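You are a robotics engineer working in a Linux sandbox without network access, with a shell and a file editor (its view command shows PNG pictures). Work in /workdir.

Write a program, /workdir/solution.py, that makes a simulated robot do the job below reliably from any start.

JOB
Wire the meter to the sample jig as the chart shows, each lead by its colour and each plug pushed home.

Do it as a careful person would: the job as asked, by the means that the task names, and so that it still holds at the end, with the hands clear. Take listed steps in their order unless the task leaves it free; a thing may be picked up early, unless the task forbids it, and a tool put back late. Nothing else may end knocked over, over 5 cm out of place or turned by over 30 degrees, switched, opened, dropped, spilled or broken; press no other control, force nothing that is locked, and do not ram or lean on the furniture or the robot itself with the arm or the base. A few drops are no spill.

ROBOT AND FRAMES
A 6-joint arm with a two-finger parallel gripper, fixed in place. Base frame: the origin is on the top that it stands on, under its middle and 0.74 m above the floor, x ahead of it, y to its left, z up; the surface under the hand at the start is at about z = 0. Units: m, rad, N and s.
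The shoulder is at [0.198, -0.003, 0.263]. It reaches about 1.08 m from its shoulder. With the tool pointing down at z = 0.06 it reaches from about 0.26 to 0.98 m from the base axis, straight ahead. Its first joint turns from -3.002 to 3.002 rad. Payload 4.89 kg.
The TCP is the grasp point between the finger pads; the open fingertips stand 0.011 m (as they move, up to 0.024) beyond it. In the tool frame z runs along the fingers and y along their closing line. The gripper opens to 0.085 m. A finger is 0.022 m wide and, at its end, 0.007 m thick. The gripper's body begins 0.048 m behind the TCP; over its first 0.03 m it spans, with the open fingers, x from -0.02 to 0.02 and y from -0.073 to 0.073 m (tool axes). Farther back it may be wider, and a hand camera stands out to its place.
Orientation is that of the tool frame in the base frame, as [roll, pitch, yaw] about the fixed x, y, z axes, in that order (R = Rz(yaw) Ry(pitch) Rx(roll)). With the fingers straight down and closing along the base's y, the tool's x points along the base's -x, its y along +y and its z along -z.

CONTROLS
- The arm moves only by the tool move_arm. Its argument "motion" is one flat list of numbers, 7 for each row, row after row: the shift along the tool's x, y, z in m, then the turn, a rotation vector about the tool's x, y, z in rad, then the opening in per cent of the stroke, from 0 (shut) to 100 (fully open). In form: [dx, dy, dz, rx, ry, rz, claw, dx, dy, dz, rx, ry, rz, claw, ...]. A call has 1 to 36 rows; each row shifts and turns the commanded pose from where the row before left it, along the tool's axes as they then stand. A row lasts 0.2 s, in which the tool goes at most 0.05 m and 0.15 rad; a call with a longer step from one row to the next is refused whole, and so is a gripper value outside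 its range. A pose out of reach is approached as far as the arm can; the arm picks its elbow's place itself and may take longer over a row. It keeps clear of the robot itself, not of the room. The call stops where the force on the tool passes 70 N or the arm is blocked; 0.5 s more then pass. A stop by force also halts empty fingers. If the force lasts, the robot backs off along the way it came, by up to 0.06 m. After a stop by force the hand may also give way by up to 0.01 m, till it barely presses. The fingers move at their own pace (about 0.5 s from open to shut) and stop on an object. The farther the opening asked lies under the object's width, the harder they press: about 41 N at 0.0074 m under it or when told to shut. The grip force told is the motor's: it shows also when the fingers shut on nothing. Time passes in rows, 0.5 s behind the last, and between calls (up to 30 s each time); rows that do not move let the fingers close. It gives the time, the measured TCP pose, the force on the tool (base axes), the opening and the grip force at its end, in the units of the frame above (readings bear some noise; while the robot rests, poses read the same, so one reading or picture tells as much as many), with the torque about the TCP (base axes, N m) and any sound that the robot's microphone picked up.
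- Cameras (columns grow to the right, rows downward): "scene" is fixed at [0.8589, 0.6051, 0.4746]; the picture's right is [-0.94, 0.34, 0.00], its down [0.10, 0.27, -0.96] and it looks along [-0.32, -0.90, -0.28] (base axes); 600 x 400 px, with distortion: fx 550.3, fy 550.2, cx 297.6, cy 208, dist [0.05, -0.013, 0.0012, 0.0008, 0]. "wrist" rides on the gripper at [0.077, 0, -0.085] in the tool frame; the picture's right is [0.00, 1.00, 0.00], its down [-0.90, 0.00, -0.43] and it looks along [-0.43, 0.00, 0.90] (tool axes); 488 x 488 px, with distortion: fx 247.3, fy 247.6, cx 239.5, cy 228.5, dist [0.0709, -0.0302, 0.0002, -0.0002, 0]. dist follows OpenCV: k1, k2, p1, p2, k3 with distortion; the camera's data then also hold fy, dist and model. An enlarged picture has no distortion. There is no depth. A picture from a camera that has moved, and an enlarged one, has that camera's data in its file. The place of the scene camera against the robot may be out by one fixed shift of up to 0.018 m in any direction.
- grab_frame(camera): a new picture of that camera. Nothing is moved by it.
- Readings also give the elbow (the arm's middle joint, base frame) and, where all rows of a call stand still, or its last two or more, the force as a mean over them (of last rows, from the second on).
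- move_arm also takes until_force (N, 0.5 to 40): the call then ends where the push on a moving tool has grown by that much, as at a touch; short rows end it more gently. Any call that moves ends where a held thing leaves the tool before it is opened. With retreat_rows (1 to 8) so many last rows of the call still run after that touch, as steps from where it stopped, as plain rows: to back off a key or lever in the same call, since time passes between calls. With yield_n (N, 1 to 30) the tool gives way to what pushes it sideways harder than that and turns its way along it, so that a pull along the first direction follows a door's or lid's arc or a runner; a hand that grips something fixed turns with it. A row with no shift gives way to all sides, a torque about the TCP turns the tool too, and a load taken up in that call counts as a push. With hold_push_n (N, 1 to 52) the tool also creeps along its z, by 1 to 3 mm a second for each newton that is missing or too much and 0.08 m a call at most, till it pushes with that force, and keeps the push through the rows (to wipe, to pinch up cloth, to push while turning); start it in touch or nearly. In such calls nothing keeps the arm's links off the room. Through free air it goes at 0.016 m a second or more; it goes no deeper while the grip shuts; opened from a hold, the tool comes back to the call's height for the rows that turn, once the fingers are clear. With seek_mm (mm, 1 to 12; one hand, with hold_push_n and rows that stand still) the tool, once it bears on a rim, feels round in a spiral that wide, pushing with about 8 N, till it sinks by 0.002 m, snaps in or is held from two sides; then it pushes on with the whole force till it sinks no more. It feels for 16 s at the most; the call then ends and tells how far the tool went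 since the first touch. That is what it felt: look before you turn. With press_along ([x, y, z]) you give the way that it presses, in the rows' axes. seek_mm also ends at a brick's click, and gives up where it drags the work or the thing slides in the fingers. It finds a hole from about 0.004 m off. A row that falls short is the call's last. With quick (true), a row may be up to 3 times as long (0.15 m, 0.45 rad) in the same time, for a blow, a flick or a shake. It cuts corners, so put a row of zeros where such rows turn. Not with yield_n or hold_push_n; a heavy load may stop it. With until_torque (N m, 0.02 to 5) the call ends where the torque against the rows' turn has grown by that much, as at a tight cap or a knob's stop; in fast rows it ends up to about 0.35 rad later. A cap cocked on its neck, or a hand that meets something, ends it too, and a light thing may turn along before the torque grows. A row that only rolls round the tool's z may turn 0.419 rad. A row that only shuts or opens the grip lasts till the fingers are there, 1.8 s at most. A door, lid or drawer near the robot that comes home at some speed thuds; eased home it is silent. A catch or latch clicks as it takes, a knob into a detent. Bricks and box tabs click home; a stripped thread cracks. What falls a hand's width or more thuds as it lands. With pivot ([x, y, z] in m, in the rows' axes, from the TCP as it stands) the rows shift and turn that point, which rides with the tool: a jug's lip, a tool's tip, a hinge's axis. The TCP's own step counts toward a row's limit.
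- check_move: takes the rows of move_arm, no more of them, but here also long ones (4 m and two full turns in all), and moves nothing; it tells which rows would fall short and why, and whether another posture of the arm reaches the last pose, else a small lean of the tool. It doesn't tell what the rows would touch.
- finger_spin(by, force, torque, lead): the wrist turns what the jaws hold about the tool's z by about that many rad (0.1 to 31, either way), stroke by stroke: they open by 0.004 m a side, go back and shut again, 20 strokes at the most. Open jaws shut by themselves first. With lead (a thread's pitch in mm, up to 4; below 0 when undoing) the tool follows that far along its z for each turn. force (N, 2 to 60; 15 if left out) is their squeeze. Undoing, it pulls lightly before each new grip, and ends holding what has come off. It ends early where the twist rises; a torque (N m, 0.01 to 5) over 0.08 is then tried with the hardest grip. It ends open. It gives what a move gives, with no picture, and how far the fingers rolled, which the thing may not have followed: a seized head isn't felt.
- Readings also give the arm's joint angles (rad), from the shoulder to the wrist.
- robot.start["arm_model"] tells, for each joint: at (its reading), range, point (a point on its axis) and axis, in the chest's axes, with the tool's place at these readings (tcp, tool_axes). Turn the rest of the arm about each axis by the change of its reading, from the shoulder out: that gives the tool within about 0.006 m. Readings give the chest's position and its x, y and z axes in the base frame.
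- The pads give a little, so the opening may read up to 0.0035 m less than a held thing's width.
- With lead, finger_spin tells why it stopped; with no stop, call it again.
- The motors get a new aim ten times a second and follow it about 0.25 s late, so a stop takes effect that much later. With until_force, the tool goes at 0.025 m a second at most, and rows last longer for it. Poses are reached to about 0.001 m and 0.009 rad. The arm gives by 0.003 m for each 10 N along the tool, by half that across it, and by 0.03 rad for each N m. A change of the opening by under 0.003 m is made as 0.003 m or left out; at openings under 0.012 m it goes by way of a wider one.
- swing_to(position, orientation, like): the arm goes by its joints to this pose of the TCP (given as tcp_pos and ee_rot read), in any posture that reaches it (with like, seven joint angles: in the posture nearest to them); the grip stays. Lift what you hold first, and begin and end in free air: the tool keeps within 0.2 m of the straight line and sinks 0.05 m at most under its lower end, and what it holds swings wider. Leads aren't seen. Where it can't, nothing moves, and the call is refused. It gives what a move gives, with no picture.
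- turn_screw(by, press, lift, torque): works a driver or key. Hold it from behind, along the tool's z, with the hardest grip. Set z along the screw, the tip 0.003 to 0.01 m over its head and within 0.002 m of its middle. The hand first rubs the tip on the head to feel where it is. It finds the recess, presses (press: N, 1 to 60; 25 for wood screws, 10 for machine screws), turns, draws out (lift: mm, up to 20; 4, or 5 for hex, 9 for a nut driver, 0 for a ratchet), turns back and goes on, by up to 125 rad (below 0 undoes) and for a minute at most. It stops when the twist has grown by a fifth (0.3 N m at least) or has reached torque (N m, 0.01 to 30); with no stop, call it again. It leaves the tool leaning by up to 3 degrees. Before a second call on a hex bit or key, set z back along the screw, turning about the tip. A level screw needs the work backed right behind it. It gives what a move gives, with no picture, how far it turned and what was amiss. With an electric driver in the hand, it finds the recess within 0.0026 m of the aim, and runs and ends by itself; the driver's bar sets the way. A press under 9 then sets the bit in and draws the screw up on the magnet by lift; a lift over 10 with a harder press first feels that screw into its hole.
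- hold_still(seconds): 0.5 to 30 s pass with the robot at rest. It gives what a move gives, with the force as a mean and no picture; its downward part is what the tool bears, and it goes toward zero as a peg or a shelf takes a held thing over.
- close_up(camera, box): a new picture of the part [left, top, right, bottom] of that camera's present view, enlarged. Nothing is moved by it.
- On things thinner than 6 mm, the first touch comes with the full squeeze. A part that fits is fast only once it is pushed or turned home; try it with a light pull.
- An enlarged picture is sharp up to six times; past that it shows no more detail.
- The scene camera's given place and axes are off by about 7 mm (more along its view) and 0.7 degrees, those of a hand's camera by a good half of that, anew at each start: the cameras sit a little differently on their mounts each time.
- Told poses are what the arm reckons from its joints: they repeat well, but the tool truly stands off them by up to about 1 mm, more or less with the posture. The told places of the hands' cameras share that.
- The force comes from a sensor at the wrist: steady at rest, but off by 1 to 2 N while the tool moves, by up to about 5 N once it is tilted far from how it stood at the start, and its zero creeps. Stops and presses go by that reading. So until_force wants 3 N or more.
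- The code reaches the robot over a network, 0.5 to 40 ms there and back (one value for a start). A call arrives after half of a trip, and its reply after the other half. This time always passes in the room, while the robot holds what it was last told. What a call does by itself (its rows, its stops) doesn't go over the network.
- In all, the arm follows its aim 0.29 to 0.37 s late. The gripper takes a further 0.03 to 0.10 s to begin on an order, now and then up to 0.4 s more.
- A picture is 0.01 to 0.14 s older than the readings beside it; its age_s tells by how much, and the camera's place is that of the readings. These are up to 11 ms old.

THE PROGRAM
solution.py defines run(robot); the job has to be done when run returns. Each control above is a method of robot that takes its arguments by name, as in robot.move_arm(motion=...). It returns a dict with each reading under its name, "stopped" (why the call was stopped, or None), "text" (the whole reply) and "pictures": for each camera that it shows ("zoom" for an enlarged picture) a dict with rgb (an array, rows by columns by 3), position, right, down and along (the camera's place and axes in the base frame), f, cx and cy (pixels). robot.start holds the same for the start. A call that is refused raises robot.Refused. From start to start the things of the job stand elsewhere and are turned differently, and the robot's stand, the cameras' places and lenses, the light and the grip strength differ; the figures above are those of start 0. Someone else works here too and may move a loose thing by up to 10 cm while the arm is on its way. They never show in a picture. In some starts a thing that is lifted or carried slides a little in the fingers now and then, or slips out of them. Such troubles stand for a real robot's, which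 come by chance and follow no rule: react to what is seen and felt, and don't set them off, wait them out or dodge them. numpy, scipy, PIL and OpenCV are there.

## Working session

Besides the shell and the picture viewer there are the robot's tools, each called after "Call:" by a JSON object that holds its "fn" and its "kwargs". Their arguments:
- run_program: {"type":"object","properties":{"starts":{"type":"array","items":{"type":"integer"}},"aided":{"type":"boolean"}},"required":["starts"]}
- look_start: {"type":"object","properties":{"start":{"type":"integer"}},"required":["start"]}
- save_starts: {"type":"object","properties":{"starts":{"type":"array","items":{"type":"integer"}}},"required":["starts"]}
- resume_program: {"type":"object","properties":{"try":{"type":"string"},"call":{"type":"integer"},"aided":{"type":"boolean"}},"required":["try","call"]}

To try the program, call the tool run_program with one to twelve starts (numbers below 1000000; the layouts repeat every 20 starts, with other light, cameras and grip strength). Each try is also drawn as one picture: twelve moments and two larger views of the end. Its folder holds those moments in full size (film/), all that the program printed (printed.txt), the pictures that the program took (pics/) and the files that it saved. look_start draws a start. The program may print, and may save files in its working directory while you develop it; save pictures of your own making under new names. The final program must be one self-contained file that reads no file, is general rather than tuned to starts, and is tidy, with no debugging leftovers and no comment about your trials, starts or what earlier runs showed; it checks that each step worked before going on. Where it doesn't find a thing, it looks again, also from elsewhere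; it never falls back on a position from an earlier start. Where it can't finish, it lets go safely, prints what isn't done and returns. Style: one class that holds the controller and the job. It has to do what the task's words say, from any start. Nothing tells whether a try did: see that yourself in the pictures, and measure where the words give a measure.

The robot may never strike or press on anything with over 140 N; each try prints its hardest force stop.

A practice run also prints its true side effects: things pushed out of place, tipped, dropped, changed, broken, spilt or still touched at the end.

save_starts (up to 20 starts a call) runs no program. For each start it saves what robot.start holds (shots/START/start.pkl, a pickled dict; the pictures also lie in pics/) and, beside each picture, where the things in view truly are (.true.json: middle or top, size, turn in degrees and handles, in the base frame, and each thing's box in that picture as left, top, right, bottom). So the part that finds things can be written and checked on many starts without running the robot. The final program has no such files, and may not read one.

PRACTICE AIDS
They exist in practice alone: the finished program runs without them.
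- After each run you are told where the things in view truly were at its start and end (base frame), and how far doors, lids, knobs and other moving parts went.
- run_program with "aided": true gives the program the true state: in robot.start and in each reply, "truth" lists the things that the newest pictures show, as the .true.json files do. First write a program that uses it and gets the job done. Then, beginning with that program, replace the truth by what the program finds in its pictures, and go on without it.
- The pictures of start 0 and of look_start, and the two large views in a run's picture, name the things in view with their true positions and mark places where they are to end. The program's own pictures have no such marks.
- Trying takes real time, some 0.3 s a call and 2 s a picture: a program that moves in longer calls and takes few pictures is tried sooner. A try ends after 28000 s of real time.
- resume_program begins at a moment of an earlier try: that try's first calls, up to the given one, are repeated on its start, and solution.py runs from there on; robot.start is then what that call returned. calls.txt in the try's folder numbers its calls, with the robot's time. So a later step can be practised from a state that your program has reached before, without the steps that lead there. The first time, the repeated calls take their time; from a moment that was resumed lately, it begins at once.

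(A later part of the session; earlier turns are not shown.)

View /workdir/view/m_scene0.png

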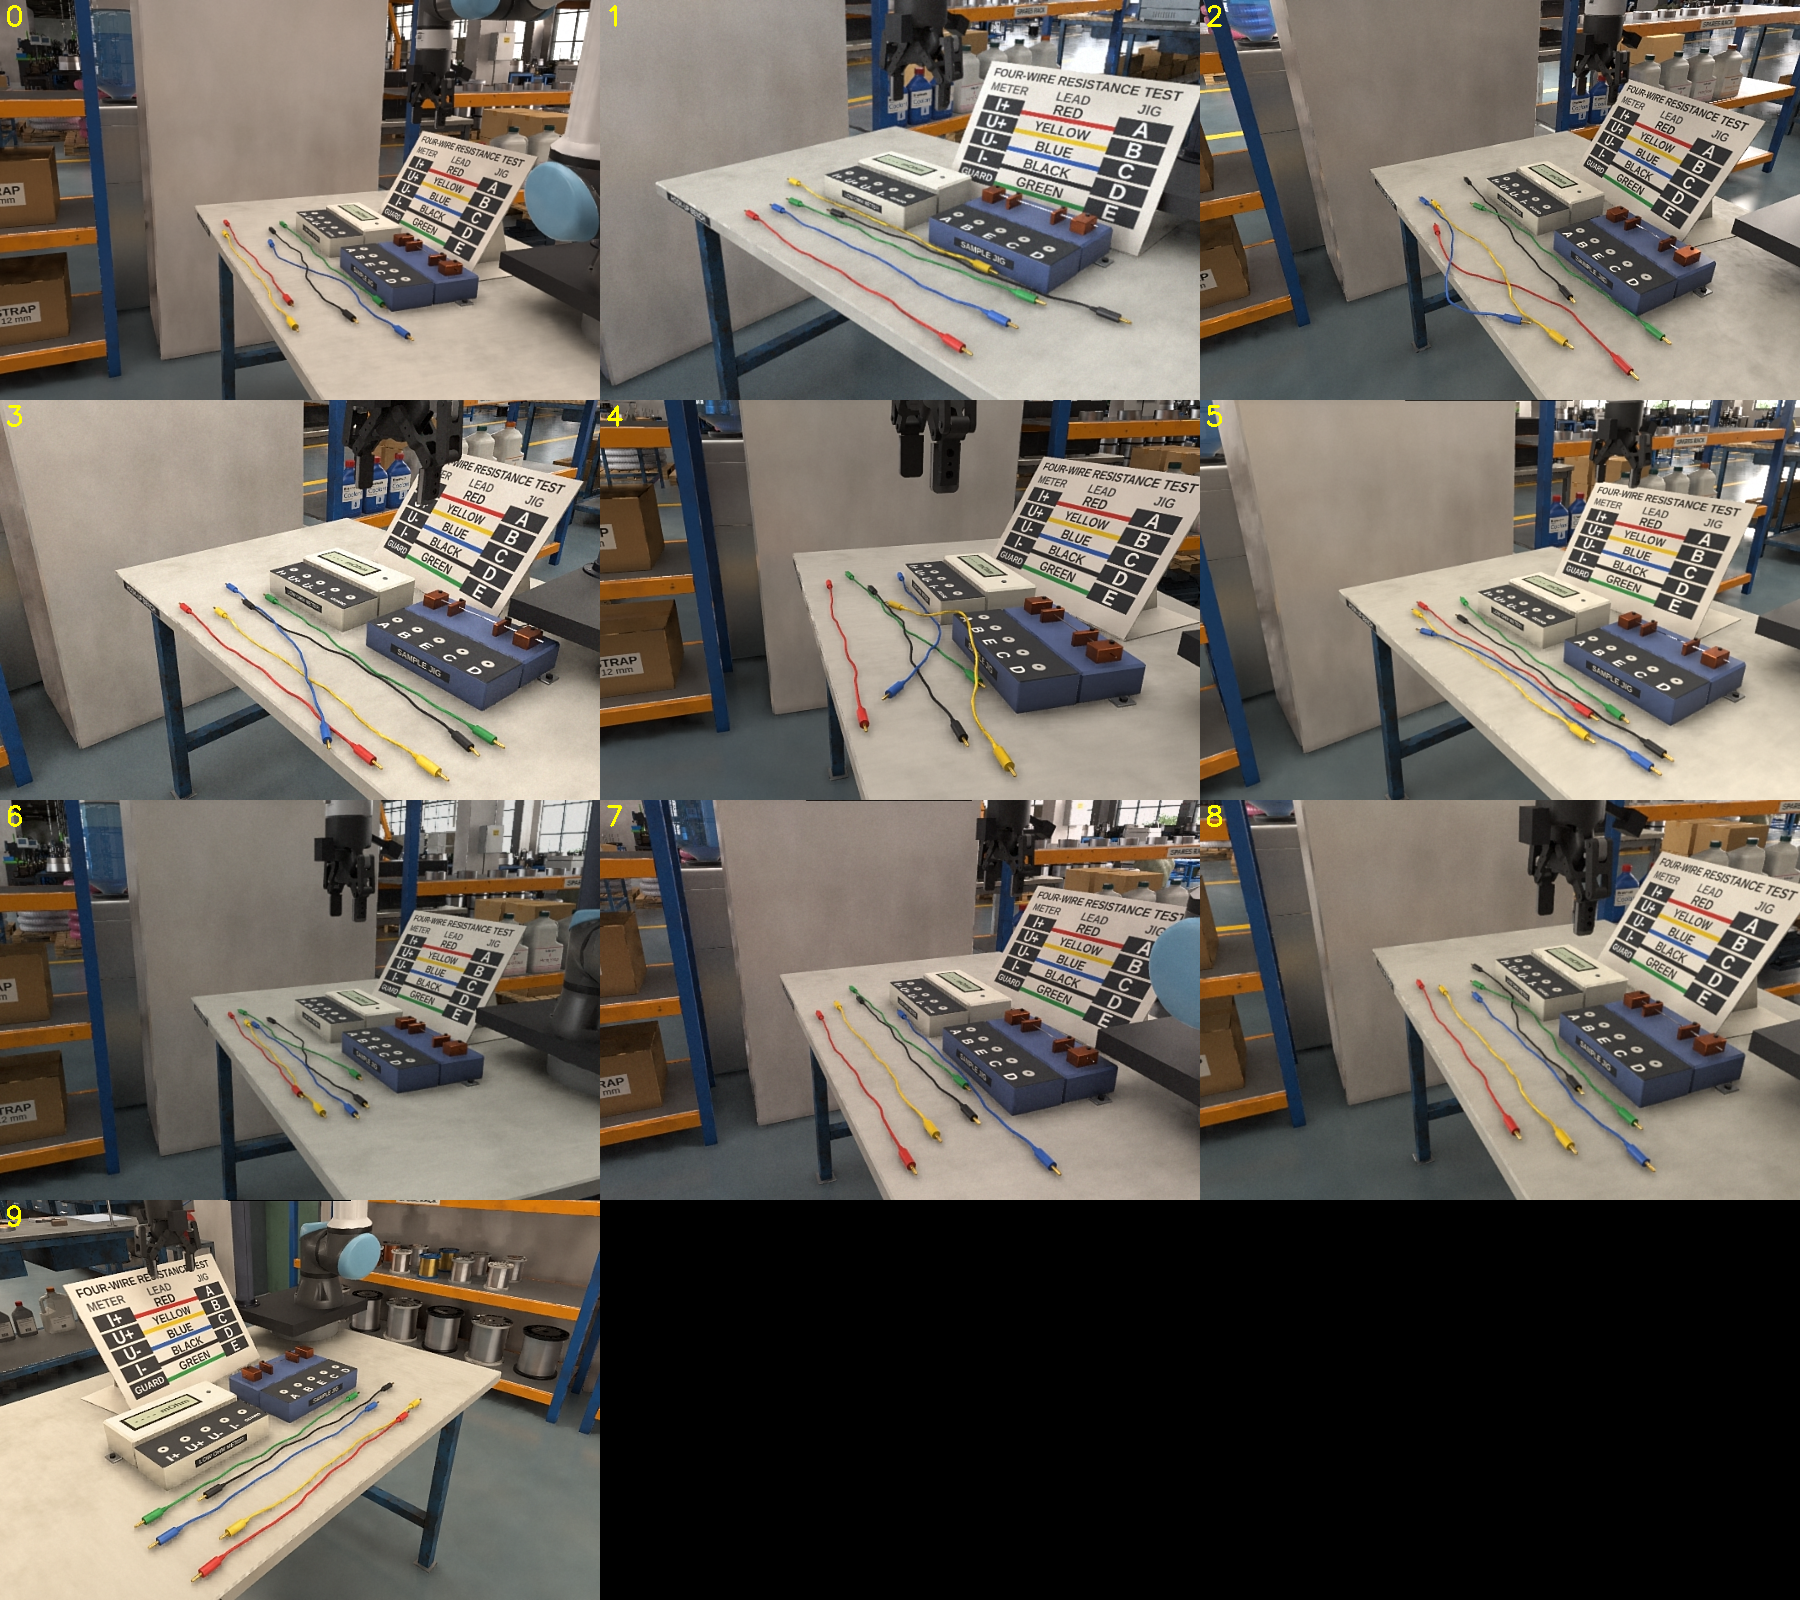

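View /workdir/view/m_wrist0.png

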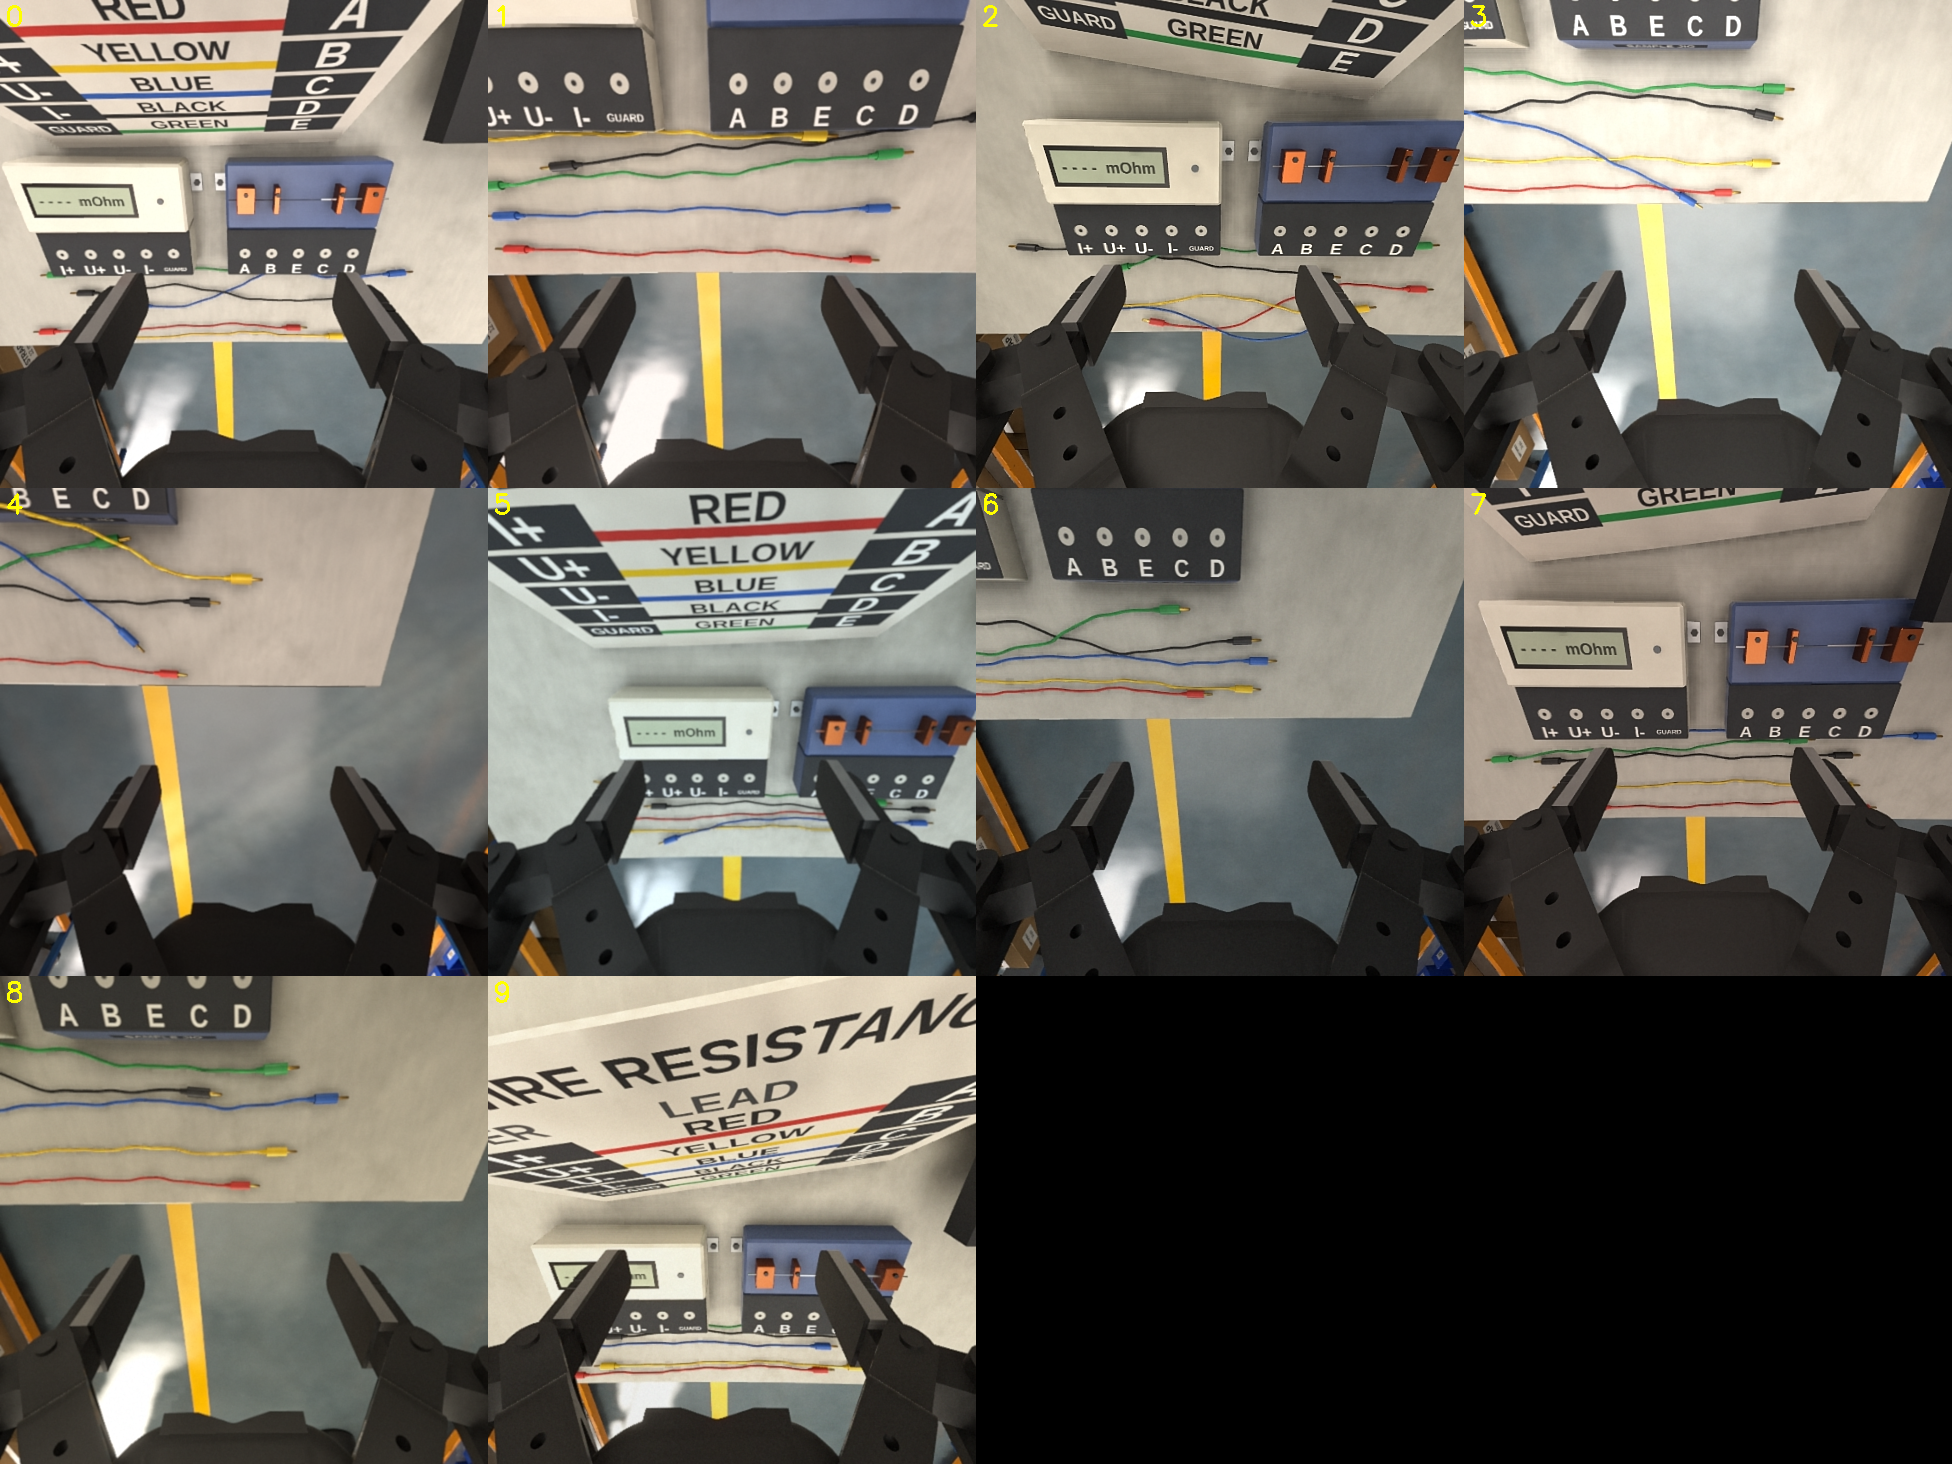

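View /workdir/view/m_scene1.png

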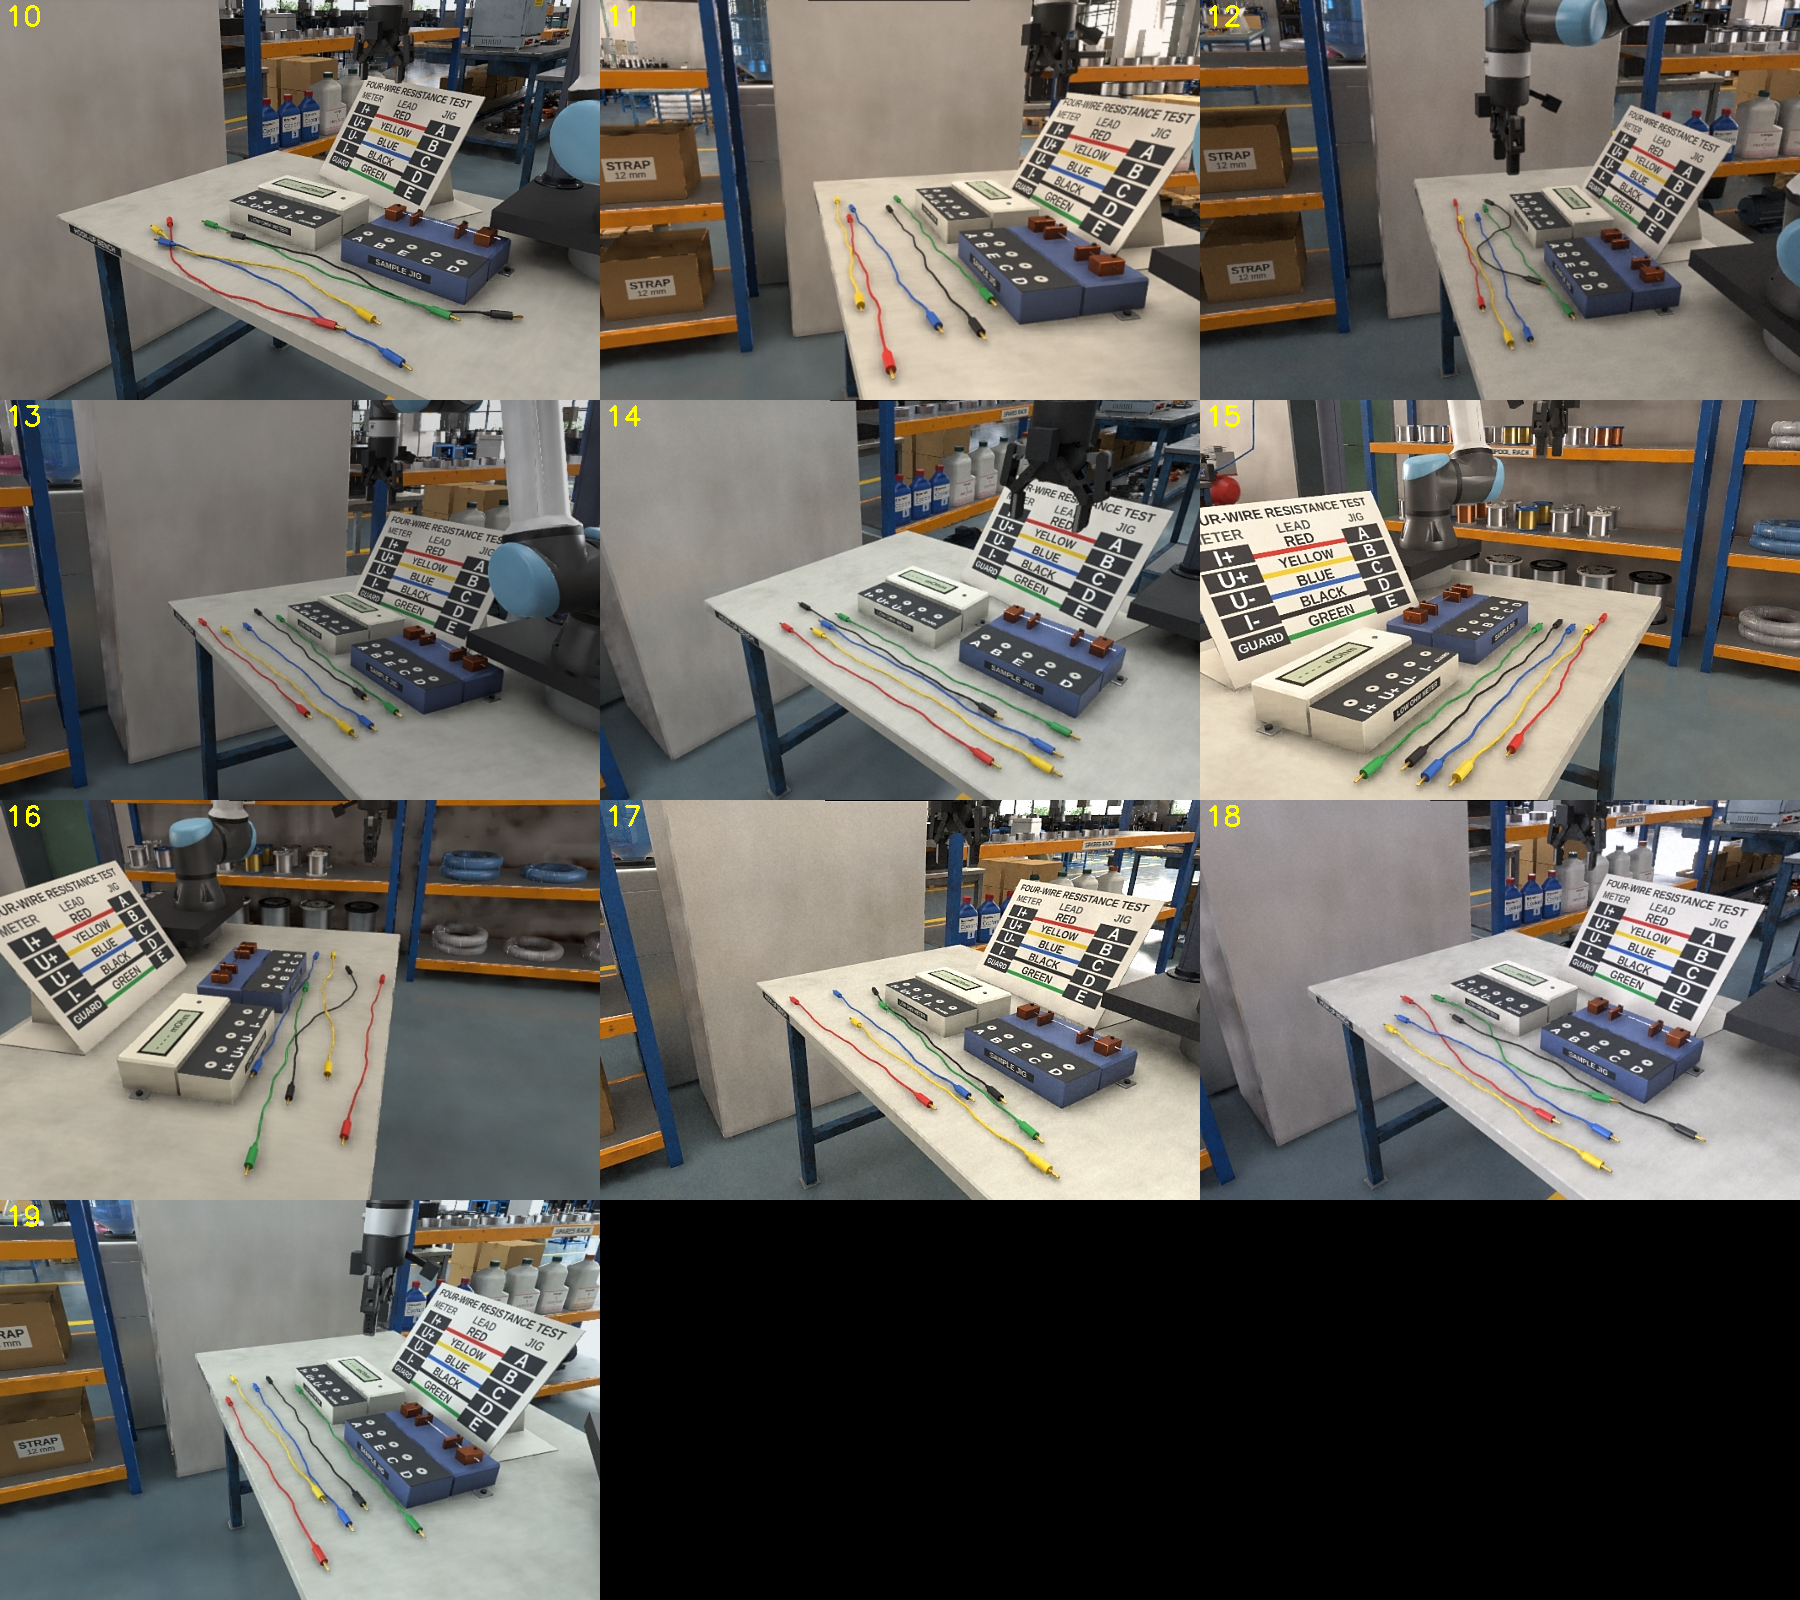

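View /workdir/view/m_wrist1.png

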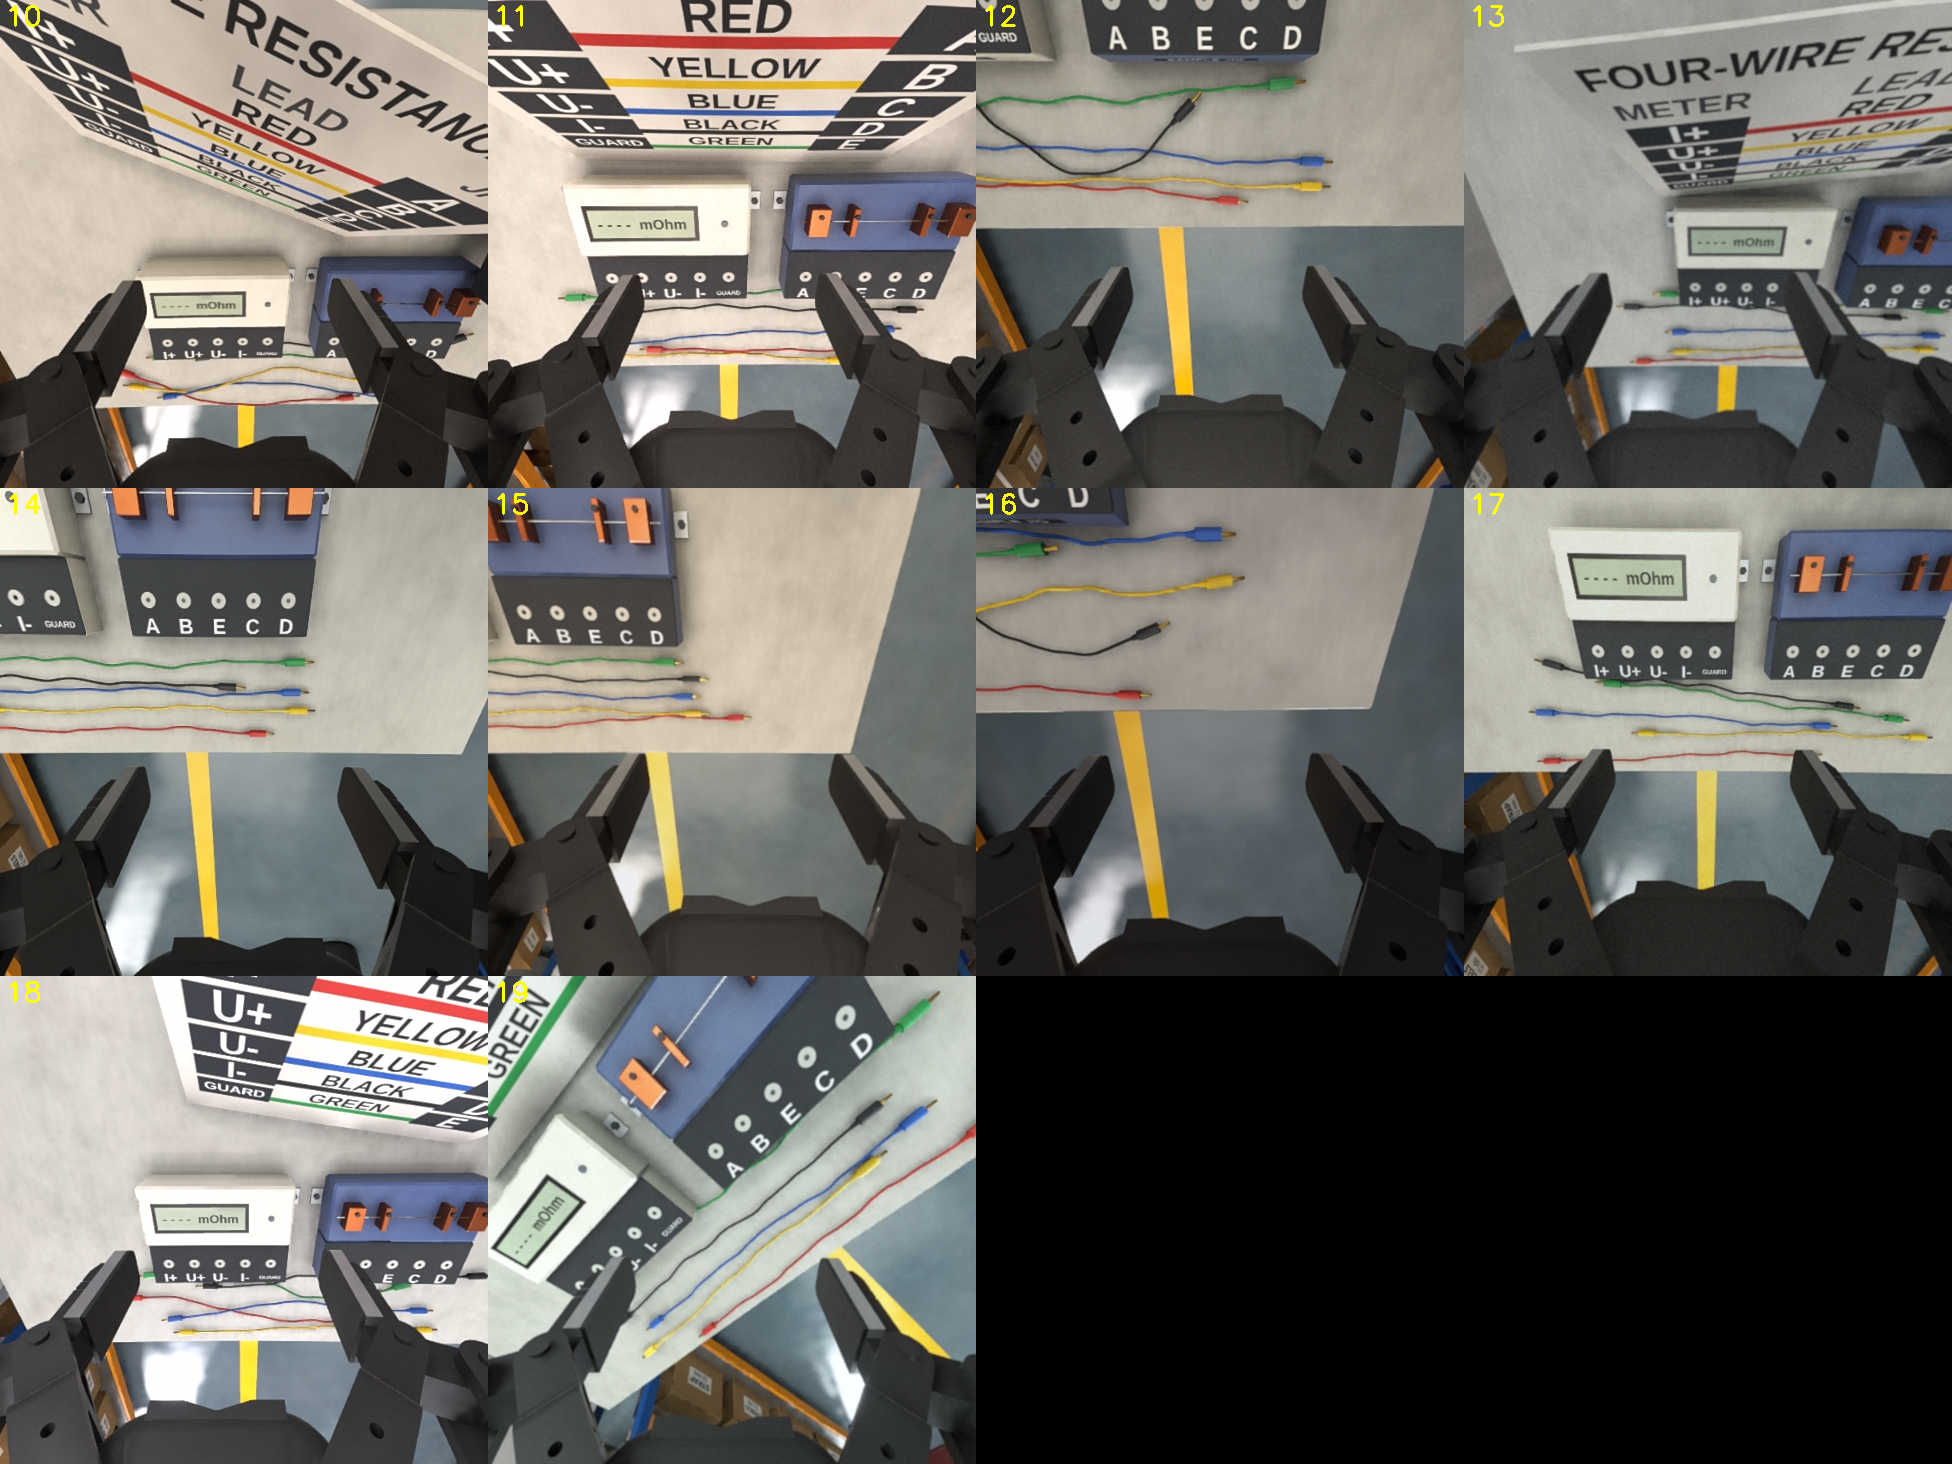

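```bash
cd /workdir; python3 -c "
import pickle,json,numpy as np
for i in range(20):
    s=pickle.load(open(f'shots/{i}/start.pkl','rb'))
    t=json.load(open(f'shots/{i}/pics/000_scene.true.json'))['things']
    w=s['pictures']['wrist']
    print(i,s['tcp_pos'],s['ee_rot'],'f',w['f'],np.round(np.array(w['position'])-s['tcp_pos'],4),w['along'], [(x['centre'],x['yaw']) for x in t if 'chart' in x['name']], set(x['name'] for x in t if 'plug' not in x['name'] and 'lead' not in x['name']))
    print('    ',' '.join(x['name'][:3]+str(x['centre']).replace(' ','')+('' if x['tilt']==90 else 't%d'%x['tilt']) for x in t if 'plug' in x['name']))
"
```

```text
0 [0.1842, -0.4491, 0.329] [3.142, 0.0, 3.141] f 247.3 [-0.0771 -0.0006  0.0833] [ 4.309e-01 -4.000e-04 -9.024e-01] [([0.066, -0.514, 0.133], 91.0)] {'wiring chart'}
     red[0.549,-0.864,0.007] red[0.546,-0.328,0.007] yel[0.573,-0.769,0.006] yel[0.571,-0.233,0.006] blu[0.48,-0.659,0.006] blu[0.4,-0.144,0.006] bla[0.446,-0.759,0.006] bla[0.461,-0.229,0.006] gre[0.401,-0.801,0.007] gre[0.382,-0.265,0.007]
1 [0.4764, -0.4013, 0.2662] [3.141, 0.0, -3.141] f 247.3 [-0.0777 -0.0001  0.0835] [ 4.303e-01  8.000e-04 -9.026e-01] [([0.126, -0.354, 0.133], 92.0)] {'wiring chart'}
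     red[0.596,-0.726,0.007] red[0.619,-0.19,0.007] yel[0.431,-0.825,0.006] yel[0.434,-0.289,0.006] blu[0.541,-0.72,0.006] blu[0.533,-0.184,0.006] bla[0.471,-0.621,0.007] bla[0.415,-0.088,0.007] gre[0.498,-0.724,0.007] gre[0.458,-0.19,0.007]
2 [0.2884, -0.4906, 0.2997] [-3.14, 0.0, -3.142] f 247.3 [-0.0776  0.0006  0.0828] [ 0.4312 -0.002  -0.9022] [([0.084, -0.481, 0.133], 83.0)] {'wiring chart'}
     red[0.613,-0.612,0.006] red[0.522,-0.109,0.006] yel[0.568,-0.727,0.006] yel[0.572,-0.199,0.006] blu[0.587,-0.761,0.006] blu[0.612,-0.272,0.006] bla[0.434,-0.815,0.007] bla[0.494,-0.283,0.007] gre[0.479,-0.664,0.007]t89 gre[0.428,-0.134,0.006]
3 [0.4751, -0.1939, 0.3348] [-3.141, 0.0, -3.141] f 247.3 [-0.0767  0.0007  0.0831] [ 0.431  -0.002  -0.9024] [] set()
     red[0.514,-0.694,0.006] red[0.526,-0.159,0.006] yel[0.467,-0.633,0.006] yel[0.477,-0.098,0.006] blu[0.386,-0.727,0.006] blu[0.54,-0.221,0.006] bla[0.403,-0.634,0.007] bla[0.406,-0.101,0.007] gre[0.351,-0.627,0.007] gre[0.372,-0.091,0.007]
4 [0.5366, -0.1444, 0.3325] [3.142, 0.0, -3.141] f 247.3 [-0.0764 -0.0004  0.083 ] [ 0.4303 -0.001  -0.9026] [] set()
     red[0.542,-0.799,0.007] red[0.575,-0.264,0.007] yel[0.434,-0.637,0.006] yel[0.435,-0.143,0.006] blu[0.373,-0.81,0.006] blu[0.52,-0.321,0.007] bla[0.457,-0.738,0.006] bla[0.465,-0.205,0.006] gre[0.487,-0.849,0.007] gre[0.395,-0.322,0.007]
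5 [0.1795, -0.5473, 0.3048] [-3.142, 0.0, -3.141] f 247.3 [-0.0765 -0.0005  0.0829] [ 4.299e-01 -3.000e-04 -9.029e-01] [([0.066, -0.542, 0.133], 92.0)] {'wiring chart'}
     red[0.524,-0.811,0.007] red[0.51,-0.275,0.007] yel[0.555,-0.777,0.006] yel[0.553,-0.241,0.006] blu[0.583,-0.675,0.006] blu[0.528,-0.148,0.007] bla[0.486,-0.691,0.007] bla[0.492,-0.155,0.007] gre[0.427,-0.778,0.007] gre[0.473,-0.244,0.007]
6 [0.5178, -0.1114, 0.3358] [3.141, 0.0, -3.142] f 247.3 [-0.0772 -0.0007  0.0829] [ 4.297e-01  2.000e-04 -9.030e-01] [] set()
     red[0.588,-0.681,0.007] red[0.596,-0.145,0.007] yel[0.566,-0.596,0.006] yel[0.587,-0.06,0.006] blu[0.551,-0.573,0.006] blu[0.538,-0.038,0.006] bla[0.501,-0.594,0.007] bla[0.506,-0.067,0.007] gre[0.55,-0.702,0.006] gre[0.46,-0.179,0.006]
7 [0.1933, -0.4559, 0.2992] [3.142, 0.0, 3.142] f 247.3 [-0.0764  0.0007  0.0829] [ 4.299e-01 -8.000e-04 -9.029e-01] [([-0.031, -0.478, 0.133], 96.0)] {'wiring chart'}
     red[0.511,-0.673,0.007] red[0.51,-0.137,0.007] yel[0.457,-0.72,0.006] yel[0.453,-0.184,0.006] blu[0.335,-0.611,0.006] blu[0.344,-0.075,0.006] bla[0.395,-0.737,0.007] bla[0.384,-0.201,0.007] gre[0.39,-0.821,0.007] gre[0.353,-0.286,0.007]
8 [0.4497, -0.2674, 0.2935] [3.141, 0.0, -3.141] f 247.3 [-0.0773 -0.0005  0.083 ] [ 4.305e-01  5.000e-04 -9.026e-01] [] set()
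     red[0.499,-0.795,0.007] red[0.515,-0.259,0.007] yel[0.462,-0.742,0.006] yel[0.462,-0.206,0.006] blu[0.406,-0.68,0.006] blu[0.392,-0.144,0.006] bla[0.344,-0.841,0.007] bla[0.383,-0.314,0.007] gre[0.38,-0.742,0.006] gre[0.356,-0.214,0.006]
9 [0.0515, -0.4961, 0.274] [-3.142, 0.0, 3.14] f 247.3 [-0.0768  0.0008  0.0825] [ 0.4311 -0.0013 -0.9023] [([0.011, -0.489, 0.133], 99.0)] {'wiring chart'}
     red[0.558,-0.827,0.007] red[0.539,-0.292,0.007] yel[0.527,-0.756,0.006] yel[0.527,-0.22,0.006] blu[0.467,-0.833,0.006] blu[0.464,-0.297,0.006] bla[0.436,-0.725,0.007] bla[0.436,-0.189,0.007] gre[0.414,-0.824,0.007] gre[0.405,-0.288,0.007]
10 [-0.0226, -0.5629, 0.2909] [3.14, 0.0, 3.142] f 247.3 [-0.0772  0.0003  0.0834] [ 4.318e-01  4.000e-04 -9.020e-01] [([-0.077, -0.543, 0.133], 68.0)] {'wiring chart'}
     red[0.418,-0.807,0.006] red[0.511,-0.309,0.006] yel[0.463,-0.793,0.007] yel[0.455,-0.276,0.006] blu[0.495,-0.723,0.01]t89 blu[0.518,-0.193,0.006] bla[0.376,-0.642,0.007] bla[0.321,-0.122,0.007] gre[0.372,-0.729,0.007] gre[0.376,-0.193,0.007]
11 [0.123, -0.5606, 0.2825] [3.141, -0.002, 3.142] f 247.3 [-0.0774  0.0003  0.0826] [ 0.4289 -0.0016 -0.9034] [([0.014, -0.555, 0.133], 89.0)] {'wiring chart'}
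     red[0.491,-0.715,0.007] red[0.513,-0.18,0.007] yel[0.503,-0.868,0.006] yel[0.525,-0.332,0.006] blu[0.475,-0.789,0.006] blu[0.435,-0.255,0.006] bla[0.39,-0.763,0.007] bla[0.385,-0.227,0.007] gre[0.353,-0.84,0.007] gre[0.338,-0.304,0.007]
12 [0.5004, -0.2896, 0.2818] [3.141, 0.0, 3.141] f 247.3 [-0.077   0.0003  0.0833] [ 0.429   0.0016 -0.9033] [] set()
     red[0.508,-0.801,0.007] red[0.551,-0.267,0.007] yel[0.514,-0.681,0.006] yel[0.53,-0.146,0.006] blu[0.469,-0.685,0.006] blu[0.493,-0.15,0.006] bla[0.416,-0.784,0.006] bla[0.425,-0.328,0.006] gre[0.436,-0.739,0.007] gre[0.398,-0.204,0.007]
13 [0.0785, -0.6275, 0.3131] [3.142, 0.0, -3.142] f 247.3 [-0.0775 -0.0003  0.0832] [ 4.291e-01  2.000e-04 -9.033e-01] [([0.013, -0.493, 0.133], 95.0)] {'wiring chart'}
     red[0.523,-0.766,0.007] red[0.513,-0.23,0.007] yel[0.492,-0.68,0.006] yel[0.477,-0.144,0.006] blu[0.433,-0.681,0.006] blu[0.435,-0.145,0.006] bla[0.363,-0.774,0.007] bla[0.386,-0.239,0.007] gre[0.331,-0.699,0.007] gre[0.367,-0.164,0.007]
14 [0.4483, -0.2704, 0.3304] [-3.14, 0.0, -3.141] f 247.3 [-0.0774 -0.0003  0.0831] [ 4.295e-01 -7.000e-04 -9.031e-01] [] set()
     red[0.589,-0.772,0.007] red[0.602,-0.236,0.007] yel[0.555,-0.703,0.006] yel[0.555,-0.167,0.006] blu[0.521,-0.718,0.006] blu[0.521,-0.182,0.006] bla[0.502,-0.827,0.007] bla[0.511,-0.29,0.007] gre[0.473,-0.717,0.007] gre[0.469,-0.181,0.007]
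15 [0.4284, -0.0982, 0.3519] [3.14, 0.002, -3.139] f 247.3 [-0.0765 -0.0007  0.083 ] [ 0.4331  0.0018 -0.9014] [] set()
     red[0.588,-0.622,0.007] red[0.564,-0.086,0.007] yel[0.555,-0.703,0.006] yel[0.555,-0.167,0.006] blu[0.521,-0.718,0.006] blu[0.521,-0.182,0.006] bla[0.488,-0.703,0.007] bla[0.488,-0.167,0.007] gre[0.453,-0.745,0.007] gre[0.458,-0.209,0.007]
16 [0.5626, -0.0906, 0.2712] [-3.141, 0.0, -3.142] f 247.3 [-0.0777  0.001   0.0825] [ 0.4324  0.     -0.9017] [] set()
     red[0.605,-0.744,0.007] red[0.62,-0.208,0.007] yel[0.555,-0.605,0.006] yel[0.477,-0.078,0.006] blu[0.432,-0.626,0.006] blu[0.433,-0.09,0.006] bla[0.507,-0.68,0.007] bla[0.532,-0.171,0.007] gre[0.489,-0.823,0.007] gre[0.447,-0.289,0.007]
17 [0.376, -0.4268, 0.3556] [-3.142, 0.002, 3.141] f 247.3 [-0.0773  0.0005  0.0827] [ 4.299e-01  6.000e-04 -9.029e-01] [([0.024, -0.435, 0.133], 86.0)] {'wiring chart'}
     red[0.615,-0.746,0.007] red[0.599,-0.21,0.007] yel[0.549,-0.544,0.006] yel[0.555,-0.008,0.006] blu[0.504,-0.729,0.006] blu[0.531,-0.194,0.006] bla[0.412,-0.692,0.006] bla[0.489,-0.162,0.006] gre[0.446,-0.596,0.007] gre[0.515,-0.064,0.007]
18 [0.1219, -0.6185, 0.321] [-3.141, 0.0, 3.142] f 247.3 [-0.0771 -0.0006  0.0826] [ 4.296e-01 -9.000e-04 -9.030e-01] [([0.006, -0.468, 0.133], 81.0)] {'wiring chart'}
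     red[0.454,-0.841,0.006] red[0.523,-0.316,0.006] yel[0.56,-0.741,0.006] yel[0.545,-0.205,0.006] blu[0.516,-0.762,0.006] blu[0.487,-0.232,0.006] bla[0.424,-0.68,0.006] bla[0.391,-0.148,0.006] gre[0.392,-0.796,0.007] gre[0.418,-0.284,0.006]
19 [0.5514, -0.0626, 0.2695] [3.141, -0.002, -3.14] f 247.3 [-0.0773  0.0002  0.083 ] [ 4.292e-01  2.000e-04 -9.033e-01] [([0.389, -0.309, 0.133], 132.0)] {'wiring chart'}
     red[0.913,-0.102,0.007] red[0.522,0.265,0.007] yel[0.975,-0.223,0.006] yel[0.576,0.135,0.006] blu[0.892,-0.203,0.006] blu[0.513,0.176,0.006] bla[0.882,-0.262,0.007] bla[0.505,0.119,0.007] gre[0.782,-0.242,0.007] gre[0.407,0.141,0.007]
```

```bash
cd /workdir; cat > dev/base.py <<'E'
import numpy as np, pickle, time, os
from scipy.spatial.transform import Rotation as Rot
Z=np.array([0,0,1.])
def unit(v):
    v=np.asarray(v,float); return v/np.linalg.norm(v)
def toolR(xdir,tilt):
    """x of the upright tool along xdir; tilt>0 swings the fingers toward xdir"""
    h=unit([xdir[0],xdir[1],0]); z=np.sin(tilt)*h-np.cos(tilt)*Z; x=np.cos(tilt)*h+np.sin(tilt)*Z
    return np.column_stack([x,np.cross(z,x),z])
class B:
    def __init__(s,robot):
        s.r=robot; s.last=robot.start; s.claw=min(100,robot.start['gripper_width']/0.085*100); s.log=[]
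    @property
    def p(s): return np.array(s.last['tcp_pos'])
    @property
    def R(s): return Rot.from_euler('xyz',s.last['ee_rot']).as_matrix()
    def rows(s,p,R,step=0.045,ang=0.14,claw=None):
        p0,R0=s.p,s.R
        rv=Rot.from_matrix(R0.T@R).as_rotvec()
        n=max(1,int(np.ceil(max(np.linalg.norm(p-p0)/step,np.linalg.norm(rv)/ang))))
        out=[]
        for i in range(n):
            Ri=R0@Rot.from_rotvec(rv*i/n).as_matrix()
            out.append(list(Ri.T@(p-p0)/n)+list(rv/n)+[s.claw])
        return out
    def go(s,p,R=None,step=0.045,ang=0.14,claw=None,**kw):
        if claw is not None: s.claw=claw
        rows=s.rows(np.asarray(p,float),s.R if R is None else R,step,ang)
        for i in range(0,len(rows),36):
            s.last=s.r.move_arm(motion=[float(v) for r in rows[i:i+36] for v in r],**kw)
            if s.last['stopped']: break
        s.show('go'); return s.last
    def still(s,n=1,claw=None,**kw):
        if claw is not None: s.claw=claw
        s.last=s.r.move_arm(motion=[0,0,0,0,0,0,s.claw]*n,**kw); s.show('still'); return s.last
    def show(s,t):
        print(t,s.last['text'].replace('\n',' | '))
    def pic(s,cam='wrist',box=None):
        r=s.r.grab_frame(camera=cam) if box is None else s.r.close_up(camera=cam,box=list(box))
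        s.log.append((s.last,r)); return r
    def save(s,name='log.pkl'):
        pickle.dump(s.log,open(name,'wb'))
E
cat > dev/e1.py <<'E'
def run(robot):
    b=B(robot); t=time.time()
    print(os.getcwd(), os.listdir('.'), os.path.exists('/workdir/dev'), [m for m in dir(robot) if m[0]!='_'])
    b.go([0.40,-0.45,0.33]); print({k:(v if k!='pictures' else list(v)) for k,v in b.last.items()})
    for y in (-0.60,-0.33):
        b.go([0.33,y,0.16],toolR([-1,0],-0.3)); r=b.pic(); print({k:(v if k!='pictures' else list(v)) for k,v in r.items()})
        r=b.pic('wrist',[150,150,330,330]); print({a:(v.shape if hasattr(v,'shape') and v.size>9 else v) for a,v in r['pictures']['zoom'].items()})
    b.go([0.40,-0.45,0.25],toolR([-1,0],-0.3)); b.pic()
    b.go([0.42,-0.22,0.08],toolR([-1,0],-0.3)); b.pic()
    b.pic('wrist',[200,150,400,350])
    b.pic('scene',[330,220,490,320])
    b.pic('scene',[400,20,520,140])
    b.save(); print(time.time()-t)
E
cat dev/base.py dev/e1.py > solution.py
```

```text
(no output)
```

Call:
{"fn": "run_program", "kwargs": {"starts": [0], "aided": true}}

```text
start 0: the program ran to its end; ended at 9 s after 14 calls; force stops 0; side effects: none; picture: runs/002_start0/film.png
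truly, at the start (base frame, m): red lead middle [0.548, -0.596, 0.003]; red plug middle [0.549, -0.864, 0.007], turned -9.0 degrees; red plug middle [0.546, -0.328, 0.007], turned -135.0 degrees; yellow lead middle [0.572, -0.501, 0.003]; yellow plug middle [0.573, -0.769, 0.006], turned 0.0 degrees; yellow plug middle [0.571, -0.233, 0.006], turned -179.0 degrees; blue lead middle [0.436, -0.404, 0.003]; blue plug middle [0.48, -0.659, 0.006], turned -7.0 degrees; blue plug middle [0.4, -0.144, 0.006], turned -172.0 degrees; black lead middle [0.454, -0.494, 0.004]; black plug middle [0.446, -0.759, 0.006], turned 180.0 degrees; black plug middle [0.461, -0.229, 0.006], turned 6.0 degrees; green lead middle [0.391, -0.533, 0.003]; green plug middle [0.401, -0.801, 0.007], turned -174.0 degrees; green plug middle [0.382, -0.265, 0.007], turned -3.0 degrees; wiring chart middle [0.066, -0.514, 0.133], turned 91.0 degrees
truly, at the end (base frame, m): red lead middle [0.548, -0.596, 0.003]; red plug middle [0.549, -0.864, 0.007], turned -9.0 degrees; red plug middle [0.546, -0.328, 0.007], turned -135.0 degrees; yellow lead middle [0.572, -0.501, 0.003]; yellow plug middle [0.573, -0.769, 0.006], turned 0.0 degrees; yellow plug middle [0.571, -0.233, 0.006], turned -179.0 degrees; blue lead middle [0.436, -0.404, 0.003]; blue plug middle [0.48, -0.659, 0.006], turned -7.0 degrees; blue plug middle [0.4, -0.144, 0.006], turned -172.0 degrees; black lead middle [0.454, -0.494, 0.004]; black plug middle [0.446, -0.759, 0.006], turned 180.0 degrees; black plug middle [0.461, -0.229, 0.006], turned 6.0 degrees; green lead middle [0.391, -0.533, 0.003]; green plug middle [0.401, -0.801, 0.007], turned -174.0 degrees; green plug middle [0.382, -0.265, 0.007], turned -3.0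 degrees
 0.056], 'yaw': -7.0, 'tilt': 90, 'foot_top_z': [-0.001, 0.014]}, {'name': 'blue plug', 'centre': [0.4, -0.144, 0.006], 'size': [0.013, 0.013, 0.056], 'yaw': -172.0, 'tilt': 90, 'foot_top_z': [-0.001, 0.014]}, {'name': 'black lead', 'centre': [0.454, -0.494, 0.004], 'corners': [[0.446, -0.733, 0.006], [0.465, -0.255, 0.006], [0.465, -0.255, 0.006], [0.446, -0.733, 0.006]], 'top_z': 0.007}, {'name': 'black plug', 'centre': [0.446, -0.759, 0.006], 'size': [0.013, 0.013, 0.056], 'yaw': 180.0, 'tilt': 90, 'foot_top_z': [-0.001, 0.014]}, {'name': 'black plug', 'centre': [0.461, -0.229, 0.006], 'size': [0.013, 0.013, 0.056], 'yaw': 6.0, 'tilt': 90, 'foot_top_z': [-0.001, 0.014]}, {'name': 'green lead', 'centre': [0.391, -0.533, 0.003], 'corners': [[0.4, -0.775, 0.006], [0.4, -0.775, 0.006], [0.382, -0.291, 0.006], [0.382, -0.291, 0.006]], 'top_z': 0.007}, {'name': 'green plug', 'centre': [0.401, -0.801, 0.007], 'size': [0.013, 0.013, 0.056], 'yaw': -174.0, 'tilt': 90, 'foot_top_z': [0.0, 0.013]}, {'name': 'green plug', 'centre': [0.382, -0.265, 0.007], 'size': [0.013, 0.013, 0.056], 'yaw': -3.0, 'tilt': 90, 'foot_top_z': [0.0, 0.013]}, {'name': 'wiring chart', 'centre': [0.066, -0.514, 0.133], 'size': [0.42, 0.193, 0.265], 'yaw': 91.0, 'tilt': 0, 'foot_top_z': [0.0, 0.265]}], 'pictures': ['wrist']}
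{'position': array([ 0.2327, -0.3296,  0.2152]), 'right': array([ 0.0029,  1.    , -0.0034]), 'down': array([7.316e-01, 1.000e-04, 6.817e-01]), 'along': array([ 0.6817, -0.0045, -0.7316]), 'f': 676.4, 'cx': 242.5, 'cy': 213.3, 'age_s': 0.039, 'rgb': (488, 488, 3)}
go time_s: 7.3 | tcp_pos: [0.3995, -0.4508, 0.2509] | ee_rot: [3.14, 0.3, 3.14] | wrist_force: [-0.9, 0.3, -1.2] | moment: [-0.05, -0.18, -0.04] | gripper_width: 0.0851 | finger_force: 0.1 | joint angles: [-1.293, 0.176, 0.0, 1.951, 2.213, 1.283, -1.279] | elbow: [0.087, -0.07, 0.681] | joints allow a turn about the tool's z of: [4.189, -1.745] | chest position: [0.0, -0.0, 0.263] | chest axes: [[1.0, 0.0, 0.0], [0.0, 1.0, 0.0], [0.0, 0.0, 1.0]]
go time_s: 9.4 | tcp_pos: [0.4196, -0.2196, 0.0791] | ee_rot: [-3.136, 0.299, 3.14] | wrist_force: [-0.6, -0.4, -0.7] | moment: [0.08, -0.12, 0.0] | gripper_width: 0.0851 | finger_force: 0.0 | joint angles: [-1.028, 0.297, 0.0, 2.552, 3.011, 1.319, -1.005] | elbow: [0.1299, -0.103, 0.67] | joints allow a turn about the tool's z of: [4.014, -1.92] | chest position: [0.0, -0.0, 0.263] | chest axes: [[1.0, 0.0, 0.0], [0.0, 1.0, 0.0], [0.0, 0.0, 1.0]]
12.579670190811157
```

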